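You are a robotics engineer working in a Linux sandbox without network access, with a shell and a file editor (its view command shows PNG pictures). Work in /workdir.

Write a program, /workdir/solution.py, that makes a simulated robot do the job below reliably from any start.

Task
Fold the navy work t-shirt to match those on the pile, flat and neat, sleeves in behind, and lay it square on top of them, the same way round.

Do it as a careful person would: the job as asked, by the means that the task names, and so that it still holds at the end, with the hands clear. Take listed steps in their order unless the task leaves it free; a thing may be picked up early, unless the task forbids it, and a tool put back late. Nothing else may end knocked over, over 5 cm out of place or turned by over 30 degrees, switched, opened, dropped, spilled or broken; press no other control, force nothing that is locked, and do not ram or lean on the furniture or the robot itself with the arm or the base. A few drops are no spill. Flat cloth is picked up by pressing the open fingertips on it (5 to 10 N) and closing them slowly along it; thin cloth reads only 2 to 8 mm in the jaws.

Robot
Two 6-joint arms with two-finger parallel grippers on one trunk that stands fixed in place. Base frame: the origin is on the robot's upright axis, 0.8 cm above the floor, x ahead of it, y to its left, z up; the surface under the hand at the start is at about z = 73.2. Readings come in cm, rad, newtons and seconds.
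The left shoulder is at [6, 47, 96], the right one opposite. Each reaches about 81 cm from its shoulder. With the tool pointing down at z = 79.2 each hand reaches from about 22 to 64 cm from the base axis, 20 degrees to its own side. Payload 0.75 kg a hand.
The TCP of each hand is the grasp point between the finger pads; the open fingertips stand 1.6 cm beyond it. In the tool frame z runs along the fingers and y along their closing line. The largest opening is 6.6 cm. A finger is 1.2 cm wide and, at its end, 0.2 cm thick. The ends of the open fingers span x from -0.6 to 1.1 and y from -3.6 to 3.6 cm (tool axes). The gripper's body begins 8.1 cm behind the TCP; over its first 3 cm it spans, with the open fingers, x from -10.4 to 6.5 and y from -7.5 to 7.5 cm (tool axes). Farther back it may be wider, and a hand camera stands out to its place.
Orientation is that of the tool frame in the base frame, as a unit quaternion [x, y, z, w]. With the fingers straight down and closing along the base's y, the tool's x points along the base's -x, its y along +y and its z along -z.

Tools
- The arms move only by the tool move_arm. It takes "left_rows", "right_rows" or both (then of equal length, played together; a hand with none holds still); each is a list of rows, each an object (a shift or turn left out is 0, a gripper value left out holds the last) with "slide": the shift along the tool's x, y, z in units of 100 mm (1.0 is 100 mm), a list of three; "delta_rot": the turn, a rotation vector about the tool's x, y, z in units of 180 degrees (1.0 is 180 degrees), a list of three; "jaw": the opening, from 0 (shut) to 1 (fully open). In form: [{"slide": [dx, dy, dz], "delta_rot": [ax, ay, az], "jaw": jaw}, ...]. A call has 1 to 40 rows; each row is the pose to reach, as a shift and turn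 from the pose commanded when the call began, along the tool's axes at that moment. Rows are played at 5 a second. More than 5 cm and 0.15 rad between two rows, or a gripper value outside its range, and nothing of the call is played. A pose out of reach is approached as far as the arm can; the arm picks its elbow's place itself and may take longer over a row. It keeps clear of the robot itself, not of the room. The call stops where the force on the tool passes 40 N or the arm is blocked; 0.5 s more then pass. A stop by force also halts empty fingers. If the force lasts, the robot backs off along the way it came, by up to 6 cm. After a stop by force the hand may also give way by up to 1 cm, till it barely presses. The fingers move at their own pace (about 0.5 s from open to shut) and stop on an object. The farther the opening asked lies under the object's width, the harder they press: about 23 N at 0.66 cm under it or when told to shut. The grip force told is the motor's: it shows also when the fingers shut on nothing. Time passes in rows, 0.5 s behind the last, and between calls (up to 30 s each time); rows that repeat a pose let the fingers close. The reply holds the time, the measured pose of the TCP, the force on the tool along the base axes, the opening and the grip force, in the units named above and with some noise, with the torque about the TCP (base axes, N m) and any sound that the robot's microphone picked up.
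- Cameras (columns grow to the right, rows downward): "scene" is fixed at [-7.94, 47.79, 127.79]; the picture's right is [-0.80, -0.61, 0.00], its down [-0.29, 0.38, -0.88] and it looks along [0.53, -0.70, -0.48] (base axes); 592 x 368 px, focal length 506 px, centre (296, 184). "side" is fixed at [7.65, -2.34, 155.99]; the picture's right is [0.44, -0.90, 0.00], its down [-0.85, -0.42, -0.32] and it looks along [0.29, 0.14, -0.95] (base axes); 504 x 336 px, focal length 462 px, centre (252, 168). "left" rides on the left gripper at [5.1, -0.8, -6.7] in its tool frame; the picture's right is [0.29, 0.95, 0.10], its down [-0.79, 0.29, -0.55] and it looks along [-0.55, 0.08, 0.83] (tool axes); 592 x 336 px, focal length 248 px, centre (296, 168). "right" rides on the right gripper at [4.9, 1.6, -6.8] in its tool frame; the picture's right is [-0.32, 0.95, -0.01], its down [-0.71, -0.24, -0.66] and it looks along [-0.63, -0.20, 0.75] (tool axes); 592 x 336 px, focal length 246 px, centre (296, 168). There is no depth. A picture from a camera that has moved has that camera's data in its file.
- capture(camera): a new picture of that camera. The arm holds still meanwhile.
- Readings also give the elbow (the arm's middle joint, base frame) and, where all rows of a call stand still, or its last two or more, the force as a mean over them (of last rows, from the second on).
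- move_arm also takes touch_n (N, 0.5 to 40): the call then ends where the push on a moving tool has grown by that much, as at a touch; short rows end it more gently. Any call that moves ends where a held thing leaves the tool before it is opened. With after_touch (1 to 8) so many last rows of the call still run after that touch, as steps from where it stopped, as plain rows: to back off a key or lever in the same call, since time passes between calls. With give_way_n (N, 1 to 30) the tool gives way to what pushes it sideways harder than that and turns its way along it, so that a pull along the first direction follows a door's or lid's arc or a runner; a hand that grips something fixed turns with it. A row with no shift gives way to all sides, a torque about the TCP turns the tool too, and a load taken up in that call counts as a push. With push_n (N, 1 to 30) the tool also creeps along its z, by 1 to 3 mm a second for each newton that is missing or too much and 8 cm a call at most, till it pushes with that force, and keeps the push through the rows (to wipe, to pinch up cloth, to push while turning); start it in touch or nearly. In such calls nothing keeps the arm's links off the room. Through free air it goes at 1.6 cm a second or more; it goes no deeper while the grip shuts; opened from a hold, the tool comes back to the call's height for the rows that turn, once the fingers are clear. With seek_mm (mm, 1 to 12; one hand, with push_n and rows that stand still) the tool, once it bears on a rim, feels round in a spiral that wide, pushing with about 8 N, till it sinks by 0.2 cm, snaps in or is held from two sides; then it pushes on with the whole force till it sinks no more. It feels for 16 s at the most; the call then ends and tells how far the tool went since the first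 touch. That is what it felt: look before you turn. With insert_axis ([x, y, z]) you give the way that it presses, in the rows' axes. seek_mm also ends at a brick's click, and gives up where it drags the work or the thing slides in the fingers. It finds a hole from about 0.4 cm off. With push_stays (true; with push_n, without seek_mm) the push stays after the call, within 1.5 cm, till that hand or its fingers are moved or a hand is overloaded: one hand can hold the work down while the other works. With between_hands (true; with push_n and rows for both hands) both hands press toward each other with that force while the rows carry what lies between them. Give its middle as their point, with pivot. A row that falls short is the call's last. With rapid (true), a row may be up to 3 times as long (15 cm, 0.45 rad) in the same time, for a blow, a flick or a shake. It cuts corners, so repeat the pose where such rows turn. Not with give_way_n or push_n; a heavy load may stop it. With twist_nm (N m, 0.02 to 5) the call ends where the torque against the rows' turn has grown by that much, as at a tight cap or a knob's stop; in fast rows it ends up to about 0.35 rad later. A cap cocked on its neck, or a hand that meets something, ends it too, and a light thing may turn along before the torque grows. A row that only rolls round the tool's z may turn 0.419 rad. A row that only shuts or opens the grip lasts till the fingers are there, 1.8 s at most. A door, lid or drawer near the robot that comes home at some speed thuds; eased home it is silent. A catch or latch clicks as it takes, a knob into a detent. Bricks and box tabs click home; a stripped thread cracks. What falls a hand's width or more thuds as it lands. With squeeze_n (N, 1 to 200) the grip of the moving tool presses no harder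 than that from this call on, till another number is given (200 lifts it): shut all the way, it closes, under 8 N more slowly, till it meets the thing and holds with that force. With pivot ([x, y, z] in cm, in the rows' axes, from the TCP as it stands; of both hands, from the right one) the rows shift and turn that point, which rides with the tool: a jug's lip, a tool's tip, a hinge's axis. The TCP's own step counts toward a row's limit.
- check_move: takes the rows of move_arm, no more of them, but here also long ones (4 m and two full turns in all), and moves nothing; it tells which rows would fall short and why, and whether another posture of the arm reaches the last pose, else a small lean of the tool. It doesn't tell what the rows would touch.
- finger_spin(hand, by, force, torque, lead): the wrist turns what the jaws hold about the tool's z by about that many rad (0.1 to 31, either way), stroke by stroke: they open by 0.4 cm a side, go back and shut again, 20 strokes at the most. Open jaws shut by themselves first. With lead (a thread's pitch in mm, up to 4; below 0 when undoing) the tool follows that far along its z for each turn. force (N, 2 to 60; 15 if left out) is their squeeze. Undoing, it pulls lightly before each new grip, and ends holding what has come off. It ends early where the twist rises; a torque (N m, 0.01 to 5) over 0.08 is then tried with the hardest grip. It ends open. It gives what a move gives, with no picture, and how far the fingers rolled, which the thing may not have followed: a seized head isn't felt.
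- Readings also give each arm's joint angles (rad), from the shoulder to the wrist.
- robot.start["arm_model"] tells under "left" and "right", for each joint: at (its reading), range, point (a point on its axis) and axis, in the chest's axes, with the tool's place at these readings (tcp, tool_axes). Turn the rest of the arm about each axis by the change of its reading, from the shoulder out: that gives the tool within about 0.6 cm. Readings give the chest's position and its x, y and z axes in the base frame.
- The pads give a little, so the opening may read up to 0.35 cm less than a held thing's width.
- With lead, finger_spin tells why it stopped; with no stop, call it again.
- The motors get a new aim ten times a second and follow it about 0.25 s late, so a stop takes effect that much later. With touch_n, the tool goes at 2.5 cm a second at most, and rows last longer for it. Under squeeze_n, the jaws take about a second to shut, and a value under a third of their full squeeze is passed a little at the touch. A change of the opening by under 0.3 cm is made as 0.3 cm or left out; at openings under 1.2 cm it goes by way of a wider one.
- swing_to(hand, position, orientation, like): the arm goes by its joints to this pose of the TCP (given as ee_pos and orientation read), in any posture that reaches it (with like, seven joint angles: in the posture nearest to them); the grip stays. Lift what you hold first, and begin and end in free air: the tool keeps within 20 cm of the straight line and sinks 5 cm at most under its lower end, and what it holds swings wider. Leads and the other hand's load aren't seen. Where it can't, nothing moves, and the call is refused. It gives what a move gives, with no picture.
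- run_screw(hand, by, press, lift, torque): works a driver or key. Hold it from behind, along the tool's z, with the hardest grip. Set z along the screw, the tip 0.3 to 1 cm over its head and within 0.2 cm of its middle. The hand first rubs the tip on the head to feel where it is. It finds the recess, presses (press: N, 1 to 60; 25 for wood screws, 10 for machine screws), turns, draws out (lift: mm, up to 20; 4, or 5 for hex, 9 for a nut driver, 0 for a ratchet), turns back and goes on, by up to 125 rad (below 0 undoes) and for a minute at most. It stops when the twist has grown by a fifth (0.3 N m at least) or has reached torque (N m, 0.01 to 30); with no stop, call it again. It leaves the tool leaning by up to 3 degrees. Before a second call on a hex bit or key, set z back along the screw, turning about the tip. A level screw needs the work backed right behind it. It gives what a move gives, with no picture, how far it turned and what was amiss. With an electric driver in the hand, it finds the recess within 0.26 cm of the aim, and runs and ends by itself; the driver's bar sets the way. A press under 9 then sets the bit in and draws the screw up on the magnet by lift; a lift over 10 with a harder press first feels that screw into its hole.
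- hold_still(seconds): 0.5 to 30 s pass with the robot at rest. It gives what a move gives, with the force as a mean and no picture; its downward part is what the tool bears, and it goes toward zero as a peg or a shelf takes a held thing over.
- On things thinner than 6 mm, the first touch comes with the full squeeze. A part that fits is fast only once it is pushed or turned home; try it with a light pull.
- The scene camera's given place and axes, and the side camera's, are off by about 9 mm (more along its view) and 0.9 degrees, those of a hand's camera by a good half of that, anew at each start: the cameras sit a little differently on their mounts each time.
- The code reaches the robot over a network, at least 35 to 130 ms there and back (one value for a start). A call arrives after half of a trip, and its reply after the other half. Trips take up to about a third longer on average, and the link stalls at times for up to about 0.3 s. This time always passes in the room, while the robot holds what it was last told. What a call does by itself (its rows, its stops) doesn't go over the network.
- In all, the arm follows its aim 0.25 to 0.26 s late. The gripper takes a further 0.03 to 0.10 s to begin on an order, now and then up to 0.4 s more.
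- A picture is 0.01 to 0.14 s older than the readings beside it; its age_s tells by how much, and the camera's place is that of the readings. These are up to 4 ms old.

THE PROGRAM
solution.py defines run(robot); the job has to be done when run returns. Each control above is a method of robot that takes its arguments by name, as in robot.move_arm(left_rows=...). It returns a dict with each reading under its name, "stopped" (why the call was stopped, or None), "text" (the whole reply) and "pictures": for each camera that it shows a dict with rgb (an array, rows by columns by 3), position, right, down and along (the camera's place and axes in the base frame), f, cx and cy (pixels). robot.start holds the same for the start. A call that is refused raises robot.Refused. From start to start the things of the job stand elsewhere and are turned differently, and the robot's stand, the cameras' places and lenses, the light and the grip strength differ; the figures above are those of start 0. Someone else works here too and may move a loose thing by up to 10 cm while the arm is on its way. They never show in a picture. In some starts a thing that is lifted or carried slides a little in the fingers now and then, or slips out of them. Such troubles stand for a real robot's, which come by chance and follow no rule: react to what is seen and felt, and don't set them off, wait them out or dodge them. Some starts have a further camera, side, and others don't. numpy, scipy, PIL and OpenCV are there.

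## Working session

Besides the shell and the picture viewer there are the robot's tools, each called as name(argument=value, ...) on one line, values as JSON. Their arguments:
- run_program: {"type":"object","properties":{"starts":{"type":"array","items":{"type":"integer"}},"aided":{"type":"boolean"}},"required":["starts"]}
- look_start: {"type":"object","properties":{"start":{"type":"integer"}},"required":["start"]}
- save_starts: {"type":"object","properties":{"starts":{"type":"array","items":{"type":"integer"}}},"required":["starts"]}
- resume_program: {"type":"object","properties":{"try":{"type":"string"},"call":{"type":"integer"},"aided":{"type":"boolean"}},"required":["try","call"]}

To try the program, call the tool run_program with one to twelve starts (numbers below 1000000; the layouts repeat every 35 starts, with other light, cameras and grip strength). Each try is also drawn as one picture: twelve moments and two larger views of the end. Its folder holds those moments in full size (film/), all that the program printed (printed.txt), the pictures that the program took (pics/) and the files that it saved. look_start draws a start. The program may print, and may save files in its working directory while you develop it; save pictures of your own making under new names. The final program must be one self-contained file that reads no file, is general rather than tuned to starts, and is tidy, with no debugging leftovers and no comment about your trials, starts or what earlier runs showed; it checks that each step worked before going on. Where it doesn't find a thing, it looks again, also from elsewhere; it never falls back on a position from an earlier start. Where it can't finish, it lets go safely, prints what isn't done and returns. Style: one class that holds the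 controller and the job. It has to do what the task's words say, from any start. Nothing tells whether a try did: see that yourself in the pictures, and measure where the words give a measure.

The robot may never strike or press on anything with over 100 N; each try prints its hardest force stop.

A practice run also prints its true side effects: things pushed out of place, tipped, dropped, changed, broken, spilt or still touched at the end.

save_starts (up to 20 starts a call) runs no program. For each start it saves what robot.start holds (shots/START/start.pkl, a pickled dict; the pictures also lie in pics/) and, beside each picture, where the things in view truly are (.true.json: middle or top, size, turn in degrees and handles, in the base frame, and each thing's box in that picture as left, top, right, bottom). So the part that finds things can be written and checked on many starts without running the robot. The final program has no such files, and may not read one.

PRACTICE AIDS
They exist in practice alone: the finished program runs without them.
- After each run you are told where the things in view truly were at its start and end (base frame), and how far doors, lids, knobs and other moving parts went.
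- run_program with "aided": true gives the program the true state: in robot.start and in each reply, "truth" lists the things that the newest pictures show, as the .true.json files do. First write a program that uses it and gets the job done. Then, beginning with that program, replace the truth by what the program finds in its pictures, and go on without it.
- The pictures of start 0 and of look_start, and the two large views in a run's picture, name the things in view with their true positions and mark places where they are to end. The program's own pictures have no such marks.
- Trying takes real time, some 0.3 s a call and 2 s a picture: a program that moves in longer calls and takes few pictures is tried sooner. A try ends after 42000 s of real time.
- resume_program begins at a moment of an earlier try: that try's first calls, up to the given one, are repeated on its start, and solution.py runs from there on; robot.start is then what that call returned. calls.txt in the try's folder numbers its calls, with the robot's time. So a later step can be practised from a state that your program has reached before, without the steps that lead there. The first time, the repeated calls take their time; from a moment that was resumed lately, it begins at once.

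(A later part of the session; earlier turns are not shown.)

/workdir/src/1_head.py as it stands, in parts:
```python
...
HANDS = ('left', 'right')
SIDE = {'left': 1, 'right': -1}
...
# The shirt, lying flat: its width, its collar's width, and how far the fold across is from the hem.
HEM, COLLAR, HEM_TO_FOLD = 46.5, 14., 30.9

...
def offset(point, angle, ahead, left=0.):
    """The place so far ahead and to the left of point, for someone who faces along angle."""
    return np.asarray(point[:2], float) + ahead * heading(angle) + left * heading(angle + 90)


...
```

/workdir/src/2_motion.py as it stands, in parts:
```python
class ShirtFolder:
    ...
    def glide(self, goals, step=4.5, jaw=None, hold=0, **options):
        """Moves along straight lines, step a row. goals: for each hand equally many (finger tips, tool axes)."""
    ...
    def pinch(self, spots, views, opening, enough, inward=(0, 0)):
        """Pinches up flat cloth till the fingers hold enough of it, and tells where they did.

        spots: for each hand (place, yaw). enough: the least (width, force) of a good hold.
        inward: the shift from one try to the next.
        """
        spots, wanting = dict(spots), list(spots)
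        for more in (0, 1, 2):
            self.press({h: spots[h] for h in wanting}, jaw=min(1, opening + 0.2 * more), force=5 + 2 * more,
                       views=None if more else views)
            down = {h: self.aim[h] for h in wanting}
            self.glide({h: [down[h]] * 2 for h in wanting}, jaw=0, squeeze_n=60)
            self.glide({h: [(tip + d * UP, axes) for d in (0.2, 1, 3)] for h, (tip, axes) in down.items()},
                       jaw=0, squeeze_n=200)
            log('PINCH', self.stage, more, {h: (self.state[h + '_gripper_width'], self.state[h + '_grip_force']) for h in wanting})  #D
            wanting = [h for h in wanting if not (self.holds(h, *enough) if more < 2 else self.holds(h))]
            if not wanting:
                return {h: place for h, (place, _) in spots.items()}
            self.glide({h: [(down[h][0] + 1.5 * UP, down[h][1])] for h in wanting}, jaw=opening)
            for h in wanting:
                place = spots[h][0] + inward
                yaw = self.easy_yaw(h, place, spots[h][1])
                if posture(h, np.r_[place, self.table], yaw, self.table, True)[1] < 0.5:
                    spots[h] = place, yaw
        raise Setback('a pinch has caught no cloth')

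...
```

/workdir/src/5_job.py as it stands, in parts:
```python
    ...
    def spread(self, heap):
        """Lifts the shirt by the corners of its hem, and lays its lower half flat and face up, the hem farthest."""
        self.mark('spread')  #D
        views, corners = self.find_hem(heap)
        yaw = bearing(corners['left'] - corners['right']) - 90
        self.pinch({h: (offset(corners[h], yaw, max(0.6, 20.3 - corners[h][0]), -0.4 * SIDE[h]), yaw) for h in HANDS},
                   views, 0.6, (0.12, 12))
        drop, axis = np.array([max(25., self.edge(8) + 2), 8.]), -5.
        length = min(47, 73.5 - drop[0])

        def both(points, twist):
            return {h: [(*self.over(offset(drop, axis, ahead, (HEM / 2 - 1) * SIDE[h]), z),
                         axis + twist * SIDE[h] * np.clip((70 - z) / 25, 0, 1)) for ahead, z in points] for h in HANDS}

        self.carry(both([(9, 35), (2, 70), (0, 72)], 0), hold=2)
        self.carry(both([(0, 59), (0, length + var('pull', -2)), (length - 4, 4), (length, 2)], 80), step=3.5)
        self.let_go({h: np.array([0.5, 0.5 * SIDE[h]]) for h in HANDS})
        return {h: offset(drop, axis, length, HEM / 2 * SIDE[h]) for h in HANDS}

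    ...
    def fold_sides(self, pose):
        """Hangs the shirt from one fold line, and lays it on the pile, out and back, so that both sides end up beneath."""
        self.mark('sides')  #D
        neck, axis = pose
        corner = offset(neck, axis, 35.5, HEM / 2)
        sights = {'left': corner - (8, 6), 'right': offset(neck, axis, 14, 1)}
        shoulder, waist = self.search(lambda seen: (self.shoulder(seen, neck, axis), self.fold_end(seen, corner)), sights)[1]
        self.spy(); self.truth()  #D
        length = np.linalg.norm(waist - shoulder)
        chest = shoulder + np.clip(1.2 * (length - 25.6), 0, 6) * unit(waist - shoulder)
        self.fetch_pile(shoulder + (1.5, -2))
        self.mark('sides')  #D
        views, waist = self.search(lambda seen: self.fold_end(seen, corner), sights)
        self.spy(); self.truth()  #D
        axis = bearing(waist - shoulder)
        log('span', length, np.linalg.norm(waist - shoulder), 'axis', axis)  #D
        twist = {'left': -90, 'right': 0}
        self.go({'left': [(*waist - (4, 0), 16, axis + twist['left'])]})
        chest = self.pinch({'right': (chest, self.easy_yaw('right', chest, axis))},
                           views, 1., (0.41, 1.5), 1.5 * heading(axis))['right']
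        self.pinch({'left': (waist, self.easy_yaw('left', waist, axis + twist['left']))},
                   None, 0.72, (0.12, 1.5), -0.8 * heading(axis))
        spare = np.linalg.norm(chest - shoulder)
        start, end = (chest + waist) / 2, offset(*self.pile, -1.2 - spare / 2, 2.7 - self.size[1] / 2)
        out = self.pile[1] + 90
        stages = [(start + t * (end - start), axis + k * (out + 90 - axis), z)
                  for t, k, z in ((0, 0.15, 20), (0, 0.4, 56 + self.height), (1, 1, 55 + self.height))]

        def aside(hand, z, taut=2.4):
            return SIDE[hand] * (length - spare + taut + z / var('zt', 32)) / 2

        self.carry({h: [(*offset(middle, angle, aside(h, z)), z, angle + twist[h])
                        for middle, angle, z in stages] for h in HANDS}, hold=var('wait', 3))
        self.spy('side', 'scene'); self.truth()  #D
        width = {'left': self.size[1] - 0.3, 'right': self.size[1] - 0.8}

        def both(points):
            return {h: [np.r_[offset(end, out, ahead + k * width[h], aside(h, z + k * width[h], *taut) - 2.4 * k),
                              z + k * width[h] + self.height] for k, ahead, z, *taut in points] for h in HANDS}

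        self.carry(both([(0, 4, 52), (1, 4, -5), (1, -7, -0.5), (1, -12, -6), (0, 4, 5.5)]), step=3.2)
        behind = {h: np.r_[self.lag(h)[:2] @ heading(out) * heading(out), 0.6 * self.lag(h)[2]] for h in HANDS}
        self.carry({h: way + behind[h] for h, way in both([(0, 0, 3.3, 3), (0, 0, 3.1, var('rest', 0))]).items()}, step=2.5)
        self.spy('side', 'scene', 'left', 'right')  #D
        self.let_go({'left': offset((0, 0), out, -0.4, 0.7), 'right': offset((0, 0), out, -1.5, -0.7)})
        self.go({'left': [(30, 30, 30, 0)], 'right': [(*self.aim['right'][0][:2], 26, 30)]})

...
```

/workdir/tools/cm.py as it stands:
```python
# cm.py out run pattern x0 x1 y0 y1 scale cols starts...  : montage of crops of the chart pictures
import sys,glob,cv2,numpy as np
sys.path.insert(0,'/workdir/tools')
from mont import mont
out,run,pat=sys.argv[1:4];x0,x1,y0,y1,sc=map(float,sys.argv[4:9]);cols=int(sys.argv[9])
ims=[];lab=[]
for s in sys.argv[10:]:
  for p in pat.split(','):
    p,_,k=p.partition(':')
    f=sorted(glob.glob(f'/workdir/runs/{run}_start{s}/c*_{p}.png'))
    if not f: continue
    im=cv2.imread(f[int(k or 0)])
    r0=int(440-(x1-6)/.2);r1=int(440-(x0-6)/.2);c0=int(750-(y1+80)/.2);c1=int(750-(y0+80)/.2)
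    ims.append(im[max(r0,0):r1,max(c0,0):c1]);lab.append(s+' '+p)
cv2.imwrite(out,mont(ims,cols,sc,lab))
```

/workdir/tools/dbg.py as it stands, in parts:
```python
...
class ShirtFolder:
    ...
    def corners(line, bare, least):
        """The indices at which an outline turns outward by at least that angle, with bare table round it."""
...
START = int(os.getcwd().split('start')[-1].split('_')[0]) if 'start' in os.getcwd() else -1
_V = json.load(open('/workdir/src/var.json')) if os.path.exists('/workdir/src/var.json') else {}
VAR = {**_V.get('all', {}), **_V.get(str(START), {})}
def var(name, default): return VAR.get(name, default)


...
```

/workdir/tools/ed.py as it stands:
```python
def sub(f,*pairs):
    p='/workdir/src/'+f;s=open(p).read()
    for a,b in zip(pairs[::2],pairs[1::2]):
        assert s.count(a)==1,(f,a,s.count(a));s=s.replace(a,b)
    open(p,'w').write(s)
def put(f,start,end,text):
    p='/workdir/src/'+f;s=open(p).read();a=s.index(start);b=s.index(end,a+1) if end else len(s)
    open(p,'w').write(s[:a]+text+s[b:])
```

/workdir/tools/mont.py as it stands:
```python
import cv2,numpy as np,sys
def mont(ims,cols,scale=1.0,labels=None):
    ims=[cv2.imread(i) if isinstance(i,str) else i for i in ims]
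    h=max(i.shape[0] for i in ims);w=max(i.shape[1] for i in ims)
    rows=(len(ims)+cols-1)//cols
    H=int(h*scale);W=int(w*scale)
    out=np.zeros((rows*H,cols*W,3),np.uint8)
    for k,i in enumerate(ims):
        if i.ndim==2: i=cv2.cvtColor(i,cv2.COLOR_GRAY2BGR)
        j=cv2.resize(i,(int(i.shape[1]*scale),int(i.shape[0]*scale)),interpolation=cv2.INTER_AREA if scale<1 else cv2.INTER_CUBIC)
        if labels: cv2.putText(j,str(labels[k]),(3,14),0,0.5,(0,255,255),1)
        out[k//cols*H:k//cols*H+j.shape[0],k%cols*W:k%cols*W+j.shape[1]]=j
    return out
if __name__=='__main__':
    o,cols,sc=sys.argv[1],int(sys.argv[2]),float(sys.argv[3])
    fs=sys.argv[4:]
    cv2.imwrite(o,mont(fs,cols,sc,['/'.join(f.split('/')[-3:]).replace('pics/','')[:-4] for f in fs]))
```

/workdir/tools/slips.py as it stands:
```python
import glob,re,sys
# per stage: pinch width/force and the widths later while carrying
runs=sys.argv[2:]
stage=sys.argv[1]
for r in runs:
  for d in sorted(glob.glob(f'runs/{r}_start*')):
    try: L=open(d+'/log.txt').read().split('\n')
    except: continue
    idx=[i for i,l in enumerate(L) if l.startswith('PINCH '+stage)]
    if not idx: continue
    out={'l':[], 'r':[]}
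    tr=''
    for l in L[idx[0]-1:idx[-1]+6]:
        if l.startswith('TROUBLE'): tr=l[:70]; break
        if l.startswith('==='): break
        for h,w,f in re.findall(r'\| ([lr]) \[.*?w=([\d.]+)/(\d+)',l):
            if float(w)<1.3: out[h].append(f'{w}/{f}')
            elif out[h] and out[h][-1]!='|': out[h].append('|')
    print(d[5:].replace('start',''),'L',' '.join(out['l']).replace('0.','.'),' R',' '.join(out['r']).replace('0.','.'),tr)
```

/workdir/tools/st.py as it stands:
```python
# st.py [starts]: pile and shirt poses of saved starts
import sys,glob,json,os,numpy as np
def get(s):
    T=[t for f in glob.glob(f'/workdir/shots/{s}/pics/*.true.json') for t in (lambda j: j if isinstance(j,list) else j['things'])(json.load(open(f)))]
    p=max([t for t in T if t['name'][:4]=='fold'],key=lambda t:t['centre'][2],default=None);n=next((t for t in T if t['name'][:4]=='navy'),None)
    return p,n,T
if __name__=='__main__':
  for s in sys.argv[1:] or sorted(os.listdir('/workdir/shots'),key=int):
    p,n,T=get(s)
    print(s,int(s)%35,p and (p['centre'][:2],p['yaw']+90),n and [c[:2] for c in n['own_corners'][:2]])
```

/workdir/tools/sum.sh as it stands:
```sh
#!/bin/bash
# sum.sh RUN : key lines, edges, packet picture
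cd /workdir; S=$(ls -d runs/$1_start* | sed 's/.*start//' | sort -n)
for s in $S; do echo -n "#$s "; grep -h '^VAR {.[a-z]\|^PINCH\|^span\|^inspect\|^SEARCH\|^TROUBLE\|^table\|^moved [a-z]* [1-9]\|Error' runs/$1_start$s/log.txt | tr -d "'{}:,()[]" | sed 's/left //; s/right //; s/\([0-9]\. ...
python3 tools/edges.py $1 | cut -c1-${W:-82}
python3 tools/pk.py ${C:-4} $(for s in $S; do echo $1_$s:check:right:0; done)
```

```bash
cd /workdir && python3 - <<'EOF'
import sys,json; sys.path.insert(0,'tools')
from ed import *
sub('2_motion.py',"""jaw=0, squeeze_n=60)
""","""jaw=0, squeeze_n=60)
            loose = {h: [down[h]] for h in wanting if self.state[h + '_grip_force'] < var('regrip', 0)}
            if loose:
                self.glide(loose, jaw=0.2)
                self.glide(loose, jaw=0, squeeze_n=200)
""")
sub('1_head.py','46.5, 14., 30.9','46.5, 14., 30.6')
sub('5_job.py',"""        self.pinch({h: (offset(corners[h], yaw, max(0.6, 20.3 - corners[h][0]), -0.4 * SIDE[h]), yaw) for h in HANDS},
""","""        depth = {'left': 0.6, 'right': 0.8}
        self.pinch({h: (offset(corners[h], yaw, max(depth[h], 20.3 - corners[h][0]), -0.3 * SIDE[h]), yaw) for h in HANDS},
""","length + var('pull', -2)","length - 2","z / var('zt', 32)","z / 32","hold=var('wait', 3)","hold=8","var('rest', 0)","0",
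"2.7 - self.size[1] / 2","3.1 - self.size[1] / 2","self.size[1] - 0.3, 'right': self.size[1] - 0.8","self.size[1] - 1.4, 'right': self.size[1] - 1.6")
S=[227,236,243,244,245,246,247,248,249,250,251,252]
json.dump({str(s):{'regrip':12} for s in S},open('src/var.json','w'))
EOF
tools/build.sh; python3 tools/st.py 243 244 245 246 247 248 249 250 251 252; cat tools/mk.sh
```

```text
243 33 ([48.7, -32.6], 11.0) [[24.2, 4.7], [25.4, 34.3]]
244 34 ([54.8, -33.8], 1.0) [[28.3, 7.0], [30.5, 36.6]]
245 0 None [[23.5, -7.2], [22.0, 22.5]]
246 1 ([60.6, -38.4], 8.0) [[31.0, -6.8], [34.6, 22.6]]
247 2 ([44.6, -46.3], 2.0) [[17.5, -6.7], [19.6, 22.9]]
248 3 ([49.1, -37.3], 6.0) [[22.8, -8.9], [19.6, 20.6]]
249 4 None [[29.6, -10.0], [36.2, 19.0]]
250 5 None [[22.6, -9.8], [26.7, 19.6]]
251 6 ([49.2, -40.7], 13.0) [[29.5, -11.0], [32.6, 18.5]]
252 7 ([44.0, -50.1], 4.0) [[19.8, -14.7], [22.4, 14.9]]
#!/bin/bash
cd /workdir; for s in "$@"; do echo $s; done | xargs -P2 -I{} sh -c 'python3 tools/mock.py {} > /tmp/m{}.txt 2>&1'; for s in "$@"; do echo -n "# $s "; awk '{k=$1 $2 $3; if(!(k in seen)) print; seen[k]=1}' /tmp/m$s.txt | cut -c1-${W:-330} | tail -6; done
```

run_program(starts=[227,236,243,244,245,246,247,248,249,250,251,252], aided=true)

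```text
start 227: the program ran to its end; ended at 274 s after 176 calls; force stops 0; side effects: none; picture: runs/043_start227/film.png
truly, at the start (base frame, cm): navy work t-shirt middle [47.4, 21.2, 76.6], its own corners (two of the hem, then the upper outer ends) [[34.6, 6.3, 75.1], [32.1, 35.9, 75.3], [54.0, 44.6, 75.3], [50.1, 2.4, 77.3]], the middle of its top edge [60.5, 25.1, 75.7], 32% lying open
truly, at the end (base frame, cm): navy work t-shirt middle [51.0, -30.6, 80.1], its own corners (two of the hem, then the upper outer ends) [[61.8, -27.1, 79.0], [64.0, -35.8, 79.0], [58.0, -27.1, 80.5], [59.3, -31.3, 78.9]], the middle of its top edge [69.3, -31.5, 79.0], 30% lying open; folded work t-shirt middle [52.0, -29.9, 77.8], turned -88.0 degrees; folded work t-shirt middle [53.4, -31.3, 75.8], turned -89.0 degrees

start 236: the program ran to its end; ended at 236 s after 157 calls; force stops 0; side effects: none; picture: runs/043_start236/film.png
truly, at the start (base frame, cm): navy work t-shirt middle [38.3, 3.0, 75.5], its own corners (two of the hem, then the upper outer ends) [[27.3, -13.3, 73.9], [21.4, 15.8, 74.2], [42.1, 27.0, 74.2], [43.2, -15.4, 76.2]], the middle of its top edge [50.9, 8.4, 74.6], 32% lying open
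truly, at the end (base frame, cm): navy work t-shirt middle [40.3, -43.6, 79.1], its own corners (two of the hem, then the upper outer ends) [[51.4, -40.5, 77.8], [52.5, -47.5, 77.8], [47.7, -40.8, 79.1], [46.4, -43.6, 77.8]], the middle of its top edge [58.6, -44.0, 77.8], 29% lying open; folded work t-shirt middle [41.8, -43.1, 76.7], turned -90.0 degrees; folded work t-shirt middle [42.4, -44.0, 74.7], turned -93.0 degrees

start 243: the program ran to its end; ended at 239 s after 159 calls; force stops 0; side effects: none; picture: runs/043_start243/film.png
truly, at the start (base frame, cm): navy work t-shirt middle [38.7, 17.9, 75.4], its own corners (two of the hem, then the upper outer ends) [[24.2, 4.7, 73.9], [25.4, 34.3, 74.2], [48.2, 40.2, 74.2], [39.0, -1.2, 76.1]], the middle of its top edge [52.3, 20.0, 74.6], 32% lying open; folded work t-shirt middle [48.7, -32.6, 76.7], turned -79.0 degrees; folded work t-shirt middle [49.2, -32.4, 74.6], turned -82.0 degrees
truly, at the end (base frame, cm): navy work t-shirt middle [49.3, -34.7, 78.8], its own corners (two of the hem, then the upper outer ends) [[59.9, -29.4, 77.8], [65.3, -39.5, 78.1], [57.1, -32.4, 78.2], [57.3, -34.2, 77.7]], the middle of its top edge [66.4, -30.3, 77.8], 30% lying open; folded work t-shirt middle [50.9, -34.3, 76.7], turned -75.0 degrees; folded work t-shirt middle [51.4, -35.1, 74.6], turned -76.0 degrees

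start 244: the program ran to its end; ended at 241 s after 161 calls; force stops 0; side effects: none; picture: runs/043_start244/film.png
truly, at the start (base frame, cm): navy work t-shirt middle [43.3, 19.7, 75.8], its own corners (two of the hem, then the upper outer ends) [[28.3, 7.0, 74.2], [30.5, 36.6, 74.5], [53.5, 41.7, 74.5], [43.0, 0.7, 76.5]], the middle of its top edge [56.9, 21.5, 74.9], 31% lying open; folded work t-shirt middle [54.8, -33.8, 77.0], turned -89.0 degrees; folded work t-shirt middle [55.4, -34.7, 75.0], turned -92.0 degrees
truly, at the end (base frame, cm): navy work t-shirt middle [52.1, -32.8, 79.3], its own corners (two of the hem, then the upper outer ends) [[64.3, -29.8, 78.2], [63.5, -38.7, 78.3], [59.0, -32.2, 79.4], [60.4, -34.0, 78.1]], the middle of its top edge [70.5, -34.2, 78.2], 29% lying open; folded work t-shirt middle [52.5, -32.9, 77.0], turned -89.0 degrees; folded work t-shirt middle [53.5, -34.0, 75.0], turned -91.0 degrees

start 245: the program ran to its end; ended at 219 s after 154 calls; force stops 0; side effects: none; picture: runs/043_start245/film.png
truly, at the start (base frame, cm): navy work t-shirt middle [36.8, 7.3, 75.1], its own corners (two of the hem, then the upper outer ends) [[23.5, -7.2, 73.5], [22.0, 22.5, 73.8], [44.1, 30.5, 73.8], [38.9, -11.6, 75.8]], the middle of its top edge [50.0, 10.8, 74.2], 32% lying open
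truly, at the end (base frame, cm): navy work t-shirt middle [46.1, -38.9, 78.7], its own corners (two of the hem, then the upper outer ends) [[58.6, -36.9, 77.4], [59.2, -44.3, 78.1], [51.9, -35.4, 79.2], [53.7, -40.0, 77.4]], the middle of its top edge [64.6, -39.8, 77.4], 27% lying open; folded work t-shirt middle [46.2, -38.4, 76.3], turned -90.0 degrees; folded work t-shirt middle [47.1, -39.9, 74.3], turned -91.0 degrees

start 246: the program ran to its end; ended at 221 s after 156 calls; force stops 0; side effects: none; picture: runs/043_start246/film.png
truly, at the start (base frame, cm): navy work t-shirt middle [46.6, 5.2, 75.1], its own corners (two of the hem, then the upper outer ends) [[31.0, -6.8, 73.6], [34.6, 22.6, 73.9], [57.9, 26.7, 73.9], [45.4, -13.8, 75.8]], the middle of its top edge [60.3, 6.3, 74.3], 32% lying open; folded work t-shirt middle [60.6, -38.4, 76.4], turned -82.0 degrees
truly, at the end (base frame, cm): navy work t-shirt middle [60.1, -40.2, 78.5], its own corners (two of the hem, then the upper outer ends) [[69.5, -33.5, 78.4], [73.0, -40.3, 77.5], [66.1, -34.9, 79.6], [66.7, -39.3, 77.4]], the middle of its top edge [78.1, -37.8, 77.5], 29% lying open; folded work t-shirt middle [62.3, -39.5, 76.4], turned -78.0 degrees; folded work t-shirt middle [62.4, -40.2, 74.3], turned -80.0 degrees

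start 247: the program ran to its end; ended at 246 s after 167 calls; force stops 0; side effects: none; picture: runs/043_start247/film.png
truly, at the start (base frame, cm): navy work t-shirt middle [32.5, 6.1, 75.9], its own corners (two of the hem, then the upper outer ends) [[17.5, -6.7, 74.3], [19.6, 22.9, 74.6], [42.6, 28.2, 74.6], [32.2, -12.9, 76.6]], the middle of its top edge [46.0, 7.9, 75.0], 32% lying open; folded work t-shirt middle [44.6, -46.3, 77.1], turned -88.0 degrees; folded work t-shirt middle [45.2, -47.4, 75.1], turned -91.0 degrees
truly, at the end (base frame, cm): navy work t-shirt middle [45.3, -47.8, 79.3], its own corners (two of the hem, then the upper outer ends) [[58.8, -45.4, 78.2], [60.7, -56.1, 78.2], [52.6, -46.6, 78.8], [53.3, -51.8, 78.2]], the middle of its top edge [62.4, -49.4, 78.3], 28% lying open; folded work t-shirt middle [45.3, -47.3, 77.1], turned -93.0 degrees; folded work t-shirt middle [45.6, -48.7, 75.1], turned -95.0 degrees; punch comb middle [39.8, 65.4, 77.7], turned -87.0 degrees

start 248: the program ran to its end; ended at 228 s after 156 calls; force stops 0; side effects: none; picture: runs/043_start248/film.png
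truly, at the start (base frame, cm): navy work t-shirt middle [35.2, 6.3, 76.7], its own corners (two of the hem, then the upper outer ends) [[22.8, -8.9, 75.1], [19.6, 20.6, 75.4], [41.3, 29.9, 75.4], [38.4, -12.5, 77.4]], the middle of its top edge [48.3, 10.5, 75.8], 32% lying open; folded work t-shirt middle [49.1, -37.3, 77.9], turned -84.0 degrees
truly, at the end (base frame, cm): navy work t-shirt middle [46.7, -40.2, 80.2], its own corners (two of the hem, then the upper outer ends) [[57.3, -35.4, 79.0], [60.4, -45.1, 79.0], [53.3, -37.8, 80.2], [54.1, -39.8, 79.0]], the middle of its top edge [65.1, -39.2, 79.1], 29% lying open; folded work t-shirt middle [48.0, -39.7, 77.9], turned -84.0 degrees; folded work t-shirt middle [49.3, -40.4, 75.9], turned -86.0 degrees

start 249: the program ran to its end; ended at 234 s after 160 calls; force stops 0; side effects: none; picture: runs/043_start249/film.png
truly, at the start (base frame, cm): navy work t-shirt middle [46.4, 0.4, 75.0], its own corners (two of the hem, then the upper outer ends) [[29.6, -10.0, 73.4], [36.2, 19.0, 73.7], [59.7, 20.6, 73.7], [43.2, -18.4, 75.7]], the middle of its top edge [60.1, 0.1, 74.1], 32% lying open
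truly, at the end (base frame, cm): navy work t-shirt middle [48.3, -47.9, 78.4], its own corners (two of the hem, then the upper outer ends) [[58.3, -41.7, 77.4], [61.4, -50.2, 78.4], [54.3, -42.7, 79.2], [55.9, -46.4, 77.3]], the middle of its top edge [67.1, -45.5, 77.4], 31% lying open; folded work t-shirt middle [48.7, -47.8, 76.2], turned -80.0 degrees; folded work t-shirt middle [49.5, -48.7, 74.2], turned -81.0 degrees

start 250: the program ran to its end; ended at 216 s after 150 calls; force stops 0; side effects: none; picture: runs/043_start250/film.png
truly, at the start (base frame, cm): navy work t-shirt middle [38.4, 1.9, 74.8], its own corners (two of the hem, then the upper outer ends) [[22.6, -9.8, 73.2], [26.7, 19.6, 73.5], [50.0, 23.3, 73.5], [36.9, -17.1, 75.5]], the middle of its top edge [52.1, 2.8, 73.9], 31% lying open
truly, at the end (base frame, cm): navy work t-shirt middle [45.1, -47.6, 78.3], its own corners (two of the hem, then the upper outer ends) [[57.1, -47.3, 77.1], [56.2, -53.1, 77.3], [52.5, -45.2, 79.0], [52.5, -48.1, 77.2]], the middle of its top edge [63.6, -52.0, 77.1], 31% lying open; folded work t-shirt middle [45.4, -47.6, 76.0], turned -98.0 degrees; folded work t-shirt middle [46.6, -48.8, 74.0], turned -99.0 degrees

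start 251: the program ran to its end; ended at 255 s after 169 calls; force stops 0; side effects: none; picture: runs/043_start251/film.png
truly, at the start (base frame, cm): navy work t-shirt middle [44.9, 1.3, 75.9], its own corners (two of the hem, then the upper outer ends) [[29.5, -11.0, 74.4], [32.6, 18.5, 74.6], [55.7, 23.0, 74.6], [44.0, -17.8, 76.6]], the middle of its top edge [58.5, 2.6, 75.0], 32% lying open; folded work t-shirt middle [49.2, -40.7, 77.1], turned -77.0 degrees; folded work t-shirt middle [49.7, -41.0, 75.1], turned -80.0 degrees
truly, at the end (base frame, cm): navy work t-shirt middle [43.6, -41.0, 79.4], its own corners (two of the hem, then the upper outer ends) [[51.3, -35.0, 79.6], [57.2, -45.2, 79.9], [49.6, -36.4, 80.4], [50.2, -38.3, 79.1]], the middle of its top edge [62.1, -36.1, 78.3], 31% lying open; folded work t-shirt middle [46.1, -40.2, 77.1], turned -73.0 degrees; folded work t-shirt middle [46.4, -41.5, 75.1], turned -74.0 degrees

start 252: the program ran to its end; ended at 239 s after 158 calls; force stops 0; side effects: none; picture: runs/043_start252/film.png
truly, at the start (base frame, cm): navy work t-shirt middle [35.0, -2.2, 75.8], its own corners (two of the hem, then the upper outer ends) [[19.8, -14.7, 74.3], [22.4, 14.9, 74.5], [45.5, 19.7, 74.6], [34.4, -21.2, 76.5]], the middle of its top edge [48.6, -0.6, 74.9], 32% lying open; folded work t-shirt middle [44.0, -50.1, 77.0], turned -86.0 degrees; folded work t-shirt middle [44.5, -50.1, 75.0], turned -89.0 degrees
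truly, at the end (base frame, cm): navy work t-shirt middle [42.5, -52.6, 79.4], its own corners (two of the hem, then the upper outer ends) [[53.7, -49.7, 78.2], [54.6, -56.8, 78.2], [49.4, -50.4, 80.2], [51.9, -49.6, 78.1]], the middle of its top edge [60.5, -52.9, 78.2], 29% lying open; folded work t-shirt middle [43.6, -51.7, 77.0], turned -88.0 degrees; folded work t-shirt middle [43.9, -51.5, 75.0], turned -90.0 degrees
```

```bash
cd /workdir && cp -r src old/src_043; W=110 tools/sum.sh 043 2>&1 | sed 's/VAR regrip 12;//' | cut -c1-200; python3 tools/tru.py 043; for st in half sides; do python3 tools/slips.py $st 043 | grep '/[0-9] \|/1[01] '; done
```

```text
#227 edge 23.55;spr 0 0.18/33 0.09/33;spr 1 0.18/33;hal 0 0.34/32 0.46/4;len 29.50 axis 23.05;sid 0 0.6/26;sid 0 0.49/4;bey 1.9;
#236 edge 17.68;spr 0 0.22/32 0.19/32;hal 0 0.35/32 0.32/32;len 28.20 axis 16.39;sid 0 0.57/24;sid 0 0.32/32;bey 1.5;
#243 edge 17.75;spr 0 0.25/33 0.3/33;hal 0 0.38/30 0.4/11;len 26.81 axis 22.89;sid 0 0.62/21;sid 0 0.42/6;bey 2.1;
#244 edge 23.  ;spr 0 0.23/32 0.27/23;hal 0 0.44/8 0.49/4;len 28.77 axis 16.58;sid 0 0.59/20;sid 0 0.34/32;bey 2.1;
#245 edge 18.04;spr 0 0.25/22 0.19/21;hal 0 0.34/21 0.34/21;len 27.73 axis 16.85;sid 0 0.65/15;sid 0 0.4/21;bey 1.2;
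#246 edge 26.61;spr 0 0.2/27 0.2/27;hal 0 0.42/24 0.45/4;len 28.58 axis 22.89;sid 0 0.62/16;sid 0 0.4/27;bey 2.2;
#247 edge 17.97;spr 0 0.22/33 0.22/32;hal 0 0.32/33 0.38/33;len 25.86 axis 12.22;sid 0 0.58/25;sid 0 0.42/33;bey 1.5;
#248 edge 16.88;spr 0 0.2/32 0.19/32;hal 0 0.42/7 0.41/32;len 28.13 axis 20.31;sid 0 0.71/12;sid 0 0.36/33;bey 1.2;
#249 edge 24.32;spr 0 0.2/29 0.2/29;hal 0 0.42/29 0.32/28;len 29.39 axis 22.68;sid 0 0.64/18;sid 0 0.36/29;bey 2.3;
#250 edge 16.6;spr 0 0.2/25 0.22/25;hal 0 0.34/25 0.42/3;len 28.40 axis 16.15;sid 0 0.62/16;sid 0 0.36/24;bey 1.9;
#251 edge 22.17;spr 0 0.22/30 0.24/30;hal 0 0.42/30 0.43/19;len 30.18 axis 16.29;sid 0 0.6/22;sid 0 0.45/31;bey 3.0;
#252 edge 18.5 ;spr 0 0.2/32 0.18/32;hal 0 0.42/7 0.34/33;len 28.32 axis 15.66;sid 0 0.61/22;sid 0 0.43/28;bey 1.6;
      left(col mid fold)  right(col mid fold) bottom(l r) tips(l r) print x y a | believed pile - true
 227  13.8  14.1  13.2 -15.4 -15.3   nan -18.6 -18.3  17.7  16.8   0.2  -1.1  -0.9  -1.3  -1.3   0.9 regrip:12
 236  14.1  15.1  15.0 -14.6 -14.3 -15.0 -17.8 -17.6  18.6  18.3   1.1   0.6   0.7  -0.1  -0.3  -0.4 regrip:12
 243  14.3  15.5  15.0 -14.3 -14.4 -15.0 -18.9 -18.2  16.1  16.4  -0.5   0.0  -2.0  -1.0  -0.4   0.8 regrip:12
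 244  14.8  15.7  15.2 -14.2 -14.0   nan -16.8 -17.7  19.2  18.1   1.5   0.5  -7.8  -0.2  -0.1  -2.0 regrip:12
 245  13.1  12.9  12.2 -14.8 -14.5 -14.5 -16.9 -17.3  18.9  17.9   1.4  -0.0  -6.5  -0.1  -0.6  -0.4 regrip:12
 246  12.6  14.0  15.0 -15.0 -14.7 -14.4 -18.5 -18.4  17.2  16.9  -0.0  -0.7  -3.0  -0.0  -0.8  -1.1 regrip:12
 247  14.5  14.6  13.1 -14.7 -14.5 -14.4 -16.1 -17.2  19.0  18.2   1.2   2.2   0.3   0.2  -0.5  -0.5 regrip:12
 248  13.0  13.3  13.2 -14.9 -15.3   nan -18.7 -18.6  18.3  16.8  -0.1  -0.3  -3.4  -0.9  -0.9  -0.5 regrip:12
 249  15.4  15.8  15.3 -14.1 -14.2 -14.7 -17.3 -16.8  19.1  18.9   2.5   0.3  -1.9   0.1  -0.1   3.3 regrip:12
 250  13.7  14.7  14.4 -15.2 -14.7 -14.6 -17.3 -17.9  18.7  17.9   1.9   0.4  -4.3  -0.3  -0.8  -0.7 regrip:12
 251  13.9  14.6  14.7 -15.1 -15.1   nan -20.5 -18.9  17.5  17.2   1.1  -0.4  -0.1  -0.4  -0.8   0.4 regrip:12
 252  12.3  13.7  14.3 -15.0 -14.8 -14.8 -16.4 -18.0  17.9  16.8   1.1   0.5  -5.9  -0.6  -0.4  -0.8 regrip:12
mean  13.9  14.6  14.6 -14.9 -14.6 -14.6 -17.5 -17.9  18.5  17.5   1.1   0.2  -2.5  -0.2  -0.5  -0.4
 std   0.9   0.9   1.0   0.4   0.4   0.2   1.2   0.6   0.9   0.8   0.8   0.8   2.7   0.5   0.3   1.3
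 227  16.0  13.5 -17.0  11.3 -17.4 -14.1  14.9 -16.5  17.2  -2.2  -1.0  -0.7   5.0   9.9   2.5  11.8  -6.3
 236  16.0  12.6 -17.2  10.3 -17.6 -13.4  15.1 -15.3  16.8  -0.9  -1.5  -0.5   6.0   9.6   2.6  10.7  -4.4
 243  14.5  14.1 -18.1  13.5 -15.4 -15.8  14.2 -14.6  16.0  -0.1  -1.6   0.0   5.5  10.0   2.4  12.6  -8.7
 244  17.3  14.1 -16.3  13.6 -17.2 -13.2  15.2 -15.6  18.0  -1.6  -0.4   0.1   4.8  11.9   2.9  10.9  -6.0
 245  17.4  11.1 -16.5  10.3 -16.3 -13.6  15.2 -15.1  18.4  -1.4  -0.1  -0.5   5.2  12.4   1.5  13.0  -5.9
 246  14.6  12.8 -18.8  13.4 -17.4 -14.5  15.2 -15.2  15.8  -1.6  -2.3  -0.2   5.2   8.3   4.4  10.3  -3.0
 247  15.8  14.2 -15.7  11.4 -16.5 -13.9  15.5 -14.4  17.2  -1.2   0.0  -0.5   4.9  13.4   2.6  15.8  -8.0
 248  16.5  13.3 -17.4  11.7 -17.3 -13.8  14.2 -14.5  17.1  -1.3  -1.3  -0.4   5.5   9.7   3.3  11.8  -6.7
 249  15.7  14.6 -16.6  13.2 -16.7 -14.5  16.7 -15.0  18.5  -0.9  -0.4  -0.0   5.2  10.5   4.3  12.1  -4.6
 250  18.4  11.5 -17.0  10.9 -17.2 -13.5  15.8 -16.0  18.6  -1.8  -0.3  -0.0   5.5  11.5   1.9  11.5  -3.9
 251  14.4  15.2 -19.1  13.2 -17.8 -15.6  14.6 -14.8  16.5  -0.8  -2.6  -0.0   5.7   6.5   3.5   9.2  -8.0
 252  16.9  11.1 -14.0  12.4 -17.6 -14.6  15.1 -15.6  16.8  -1.8  -1.1  -0.9   6.8  10.2   1.6  10.8  -5.5
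      topL        botL        botR        topR        neck        centre      top   hemR        hemL
 med  16.0  13.4 -17.0  12.0 -17.3 -14.0  15.1 -15.1  17.1  -1.3  -1.1  -0.3   5.4  10.1   2.6  11.6  -5.9
 std   1.2   1.3   1.3   1.2   0.7   0.8   0.7   0.6   0.9   0.5   0.8   0.3   0.5   1.8   0.9   1.6   1.7
043_227 L .34/33 .34/33 .34/34 |  R .46/4 .46/3 .32/33 | 
043_243 L .38/30 .38/30 .38/30 |  R .4/11 .4/11 .4/10 | 
043_244 L .44/8 .44/8 .45/9 |  R .49/4 .49/4 .47/3 | 
043_246 L .42/25 .42/24 .42/25 |  R .45/4 .45/5 .42/4 | 
043_248 L .42/7 .42/7 .44/8 |  R .41/32 .39/33 .36/33 | 
043_250 L .34/25 .34/25 .34/25 |  R .42/4 .42/4 .42/4 | 
043_252 L .42/7 .42/7 .42/7 |  R .34/33 .34/33 .33/33 | 
043_227 L .79/5 1.27/1 .51/5 .49/4 .32/33 .32/33 .3/32 .3/33  R .6/26 .58/26 .58/26 .57/25 .58/25 
043_243 L .42/11 | .45/7 .42/7 .42/7 .42/6 .42/7 .4/7  R .62/21 .53/33 .53/33 .5/33 .53/33 
043_248 L .37/33 .36/33 .36/33 .36/33 .34/33 .32/33  R .71/12 .68/11 .68/11 .66/10 .66/11 
```

View /workdir/view/a.png

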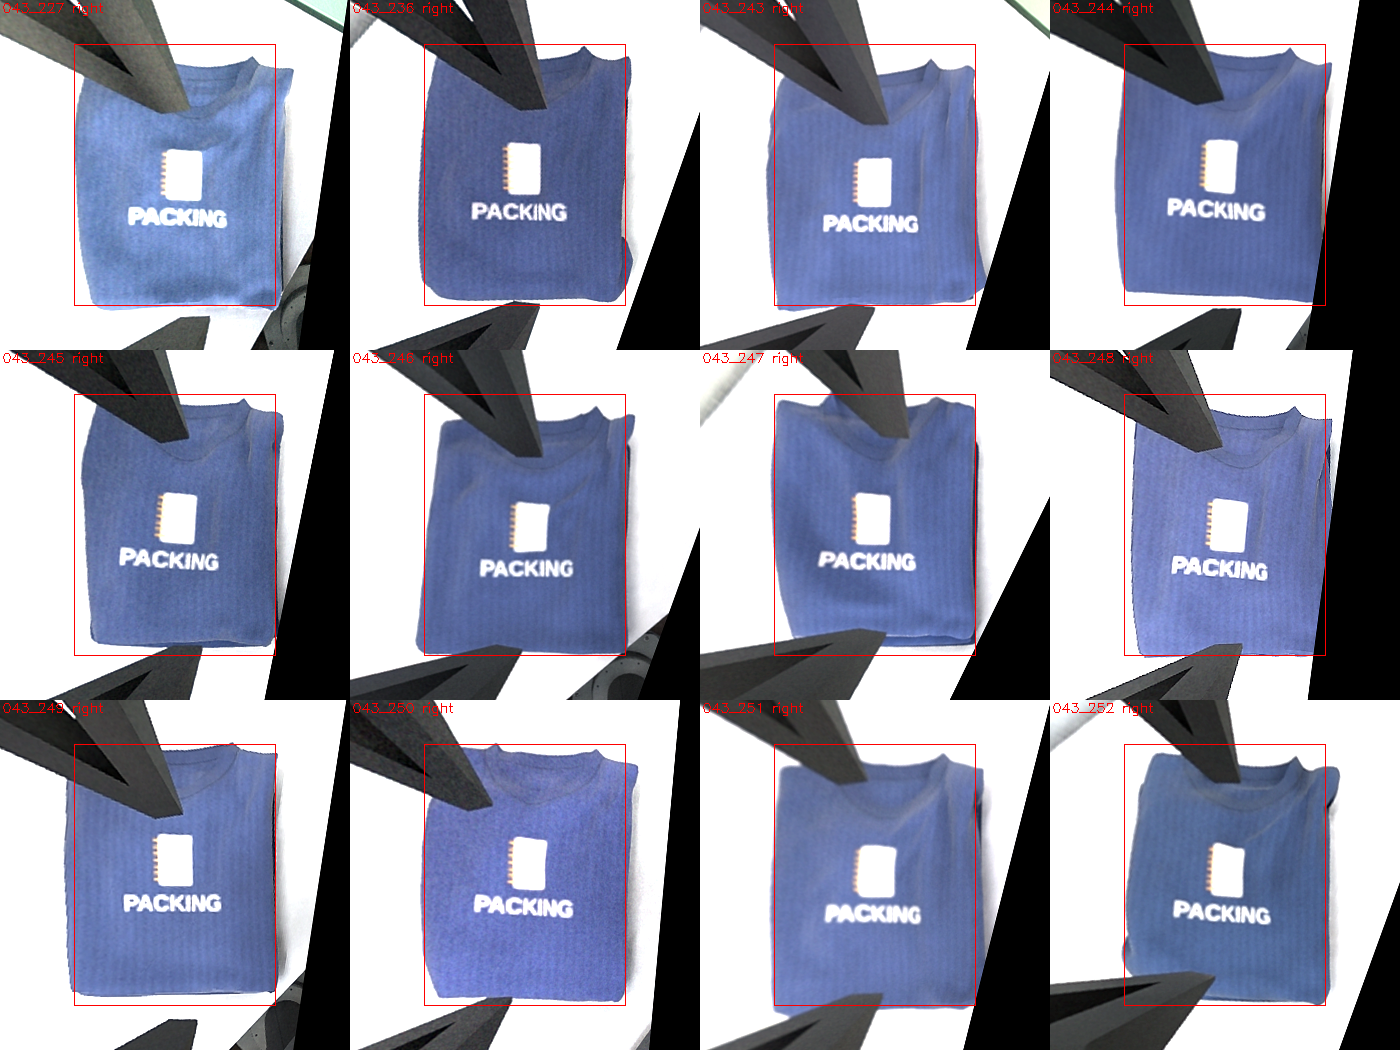

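```bash
cd /workdir && cat tools/tru.py | head -20; cat tools/z.py; python3 tools/z.py 4 420 24 $(for s in 227 236 243 244 245 246 247 248 249 250 251 252; do echo 043_$s:return:scene:-1; done)
```

```text
# tru.py RUN: the packet's true corners and neck in the top pile shirt's frame
import sys,re,glob,json,numpy as np
np.set_printoptions(precision=1,suppress=True,linewidth=200)
R=[]
for r in sys.argv[1:]:
  for f in sorted(glob.glob(f'/workdir/runs/{r}_start*/log.txt'),key=lambda f:int(f.split('start')[1][:-8])):
    t=open(f).read()
    if '=== check' not in t: continue
    L=[l for l in t.split('\n') if l.startswith('truth c')]
    if not L: continue
    l=L[-1];g=lambda k:np.array(json.loads(re.search(' '+k+r'=(\S+)',l)[1]))
    m=re.search(r'pile (\[.*\]) (\S+) low (\S+) (\S+) \S+ (\S+)',l);p=np.array(json.loads(m[1]));a=np.radians(float(m[2]));M=np.array([[np.cos(a),-np.sin(a)],[np.sin(a),np.cos(a)]])
    loc=lambda q:(q[...,:2]-p[:2])@M
    c=loc(g('corners'));c=c[np.argsort(np.arctan2(c[:,1],c[:,0])%(2*np.pi))]
    row=np.r_[c.ravel(),loc(g('neck')),loc(g('centre')),g('top_z')-p[2],loc(g('own_corners')[:2]).ravel()];R.append(row)
    print('%4s'%f.split('start')[1][:-8],' '.join('%5.1f'%x for x in row))
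print('      topL        botL        botR        topR        neck        centre      top   hemR        hemL')
for n,x in(('med',np.median(R,0)),('std',np.std(R,0))):print('%4s'%n,' '.join('%5.1f'%v for v in x))
# z.py cols size radius RUN_S:stage:cam:i ... : crop of a fixed camera round the pile
import sys;sys.path.insert(0,'/workdir/tools')
from crop import *
from mont import mont
def proj(v,P):
    ch=v['levers']@v['me']['errors'];ax=Rotation.from_rotvec(ch[:3]).apply([v['right'],v['down'],v['along']]);q=(np.array(P)-v['position']-ch[3:])@ax.T
    return q[:2]/q[2]*v['f']+[v['cx'],v['cy']],v['f']/q[2]
ims=[];lab=[];N=int(sys.argv[2]);R=float(sys.argv[3])
for s in sys.argv[4:]:
    r,st,c,i=s.split(':');V=load(r.replace('_','_start'),st,[c])
    if len(V)<=max(int(i),-int(i)-1): continue
    v=V[int(i)];m=v['me'];im=np.float32(v['rgb'][...,::-1]);im=np.uint8(255*np.clip(1.5*im/np.percentile(im,97),0,1)**0.8)
    p,k=proj(v,[*m['pile'][0],m['table']+6]);z=N/(2*R*k)
    ims.append(cv2.warpAffine(im,np.array([[z,0,N/2-z*p[0]],[0,z,N*.4-z*p[1]]]),(N,int(N*.8)),flags=cv2.INTER_CUBIC));lab.append(r+' '+c)
cv2.imwrite('/workdir/view/a.png',mont(ims,int(sys.argv[1]),1,lab))
```

View /workdir/view/a.png

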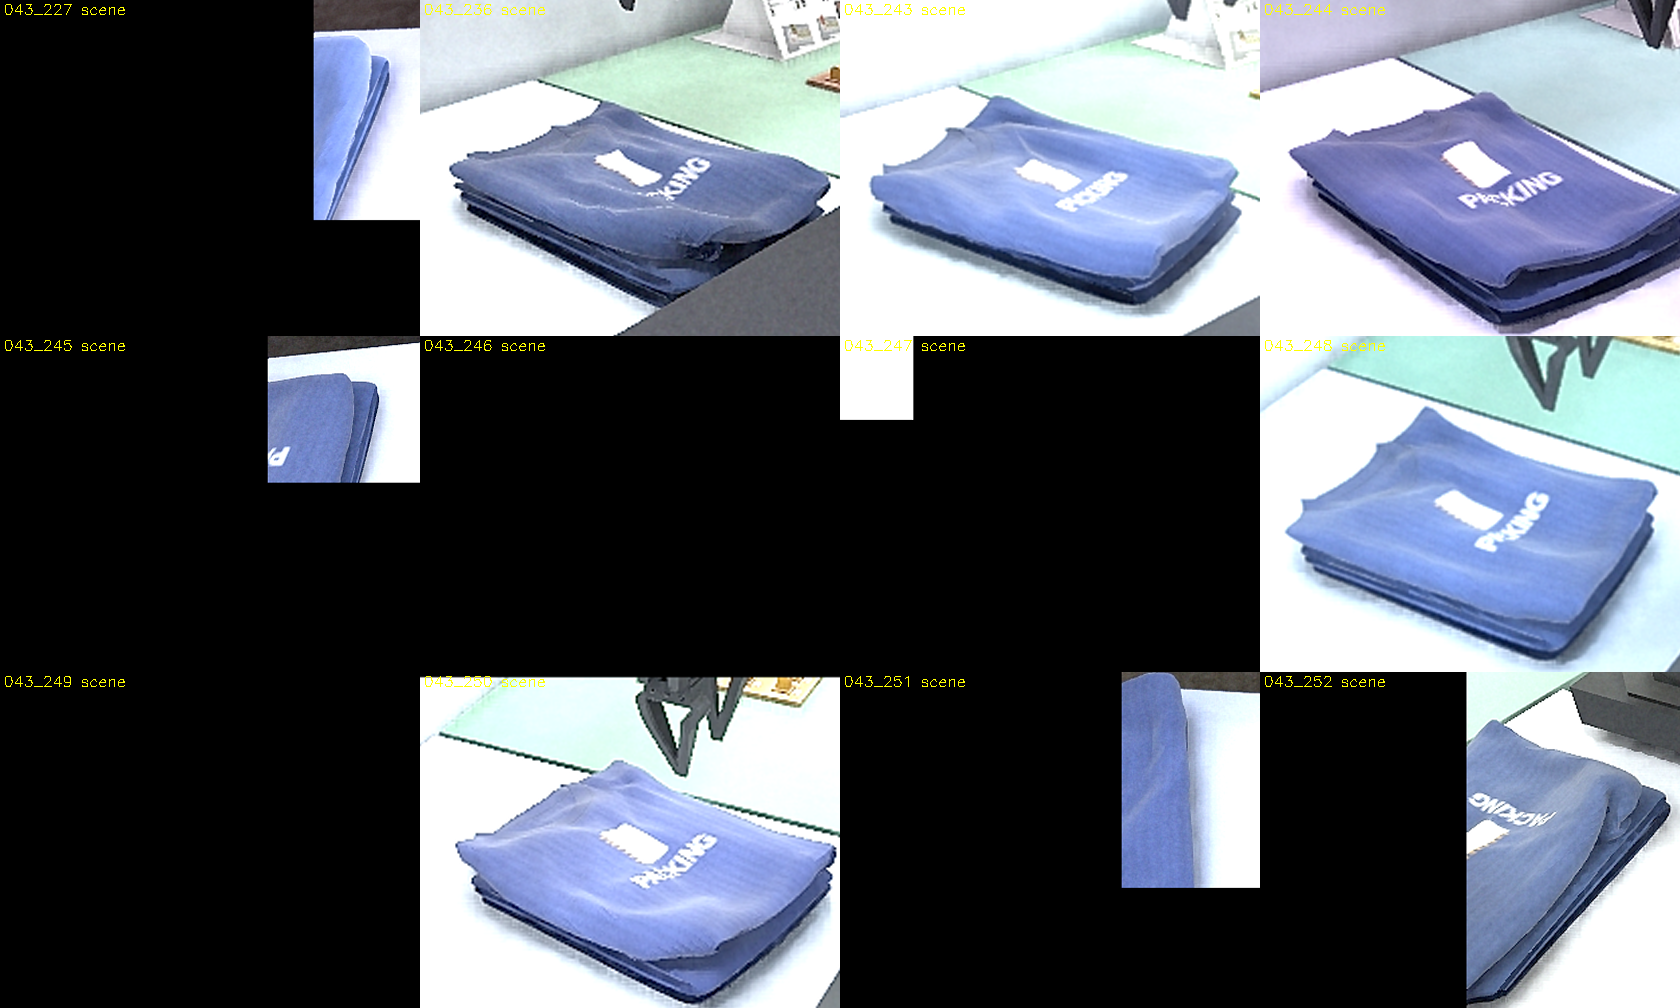

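```bash
cd /workdir && python3 tools/cm.py view/b.png 043 sides:0 20 80 -45 45 0.8 4 227 236 243 244 245 246 247 248 249 250 251 252; for s in 236 252 250 244; do ls runs/043_start$s/v | grep -v 'left\|right' | tr '\n' ' '; grep -h '^===' runs/043_start$s/log.txt | awk '{printf "%s%s ", $2,$5}'; echo; done
```

```text
005_scene.pkl 006_side.pkl 069_side.pkl 080_scene.pkl 086_side.pkl 106_side.pkl 121_side.pkl 122_scene.pkl 125_side.pkl 126_scene.pkl 135_side.pkl 136_scene.pkl 156_side.pkl 157_scene.pkl survey#0 room#45 spread#45 half#62 sides#82 fetch#86 sides#102 check#130 return#138 
005_scene.pkl 006_side.pkl 067_side.pkl 079_scene.pkl 085_side.pkl 105_side.pkl 120_side.pkl 121_scene.pkl 124_side.pkl 125_scene.pkl 134_side.pkl 135_scene.pkl 157_side.pkl 158_scene.pkl survey#0 room#43 spread#43 half#60 sides#81 fetch#85 sides#101 check#129 return#137 
005_scene.pkl 006_side.pkl 066_side.pkl 078_scene.pkl 084_side.pkl 104_side.pkl 119_side.pkl 120_scene.pkl 123_side.pkl 124_scene.pkl 133_side.pkl 134_scene.pkl 149_side.pkl 150_scene.pkl survey#0 room#43 spread#43 half#59 sides#80 fetch#84 sides#100 check#128 return#136 
005_scene.pkl 006_side.pkl 072_side.pkl 084_scene.pkl 090_side.pkl 110_side.pkl 125_side.pkl 126_scene.pkl 129_side.pkl 130_scene.pkl 139_side.pkl 140_scene.pkl 160_side.pkl 161_scene.pkl survey#0 room#42 spread#49 half#65 sides#86 fetch#90 sides#106 check#134 return#142 
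```

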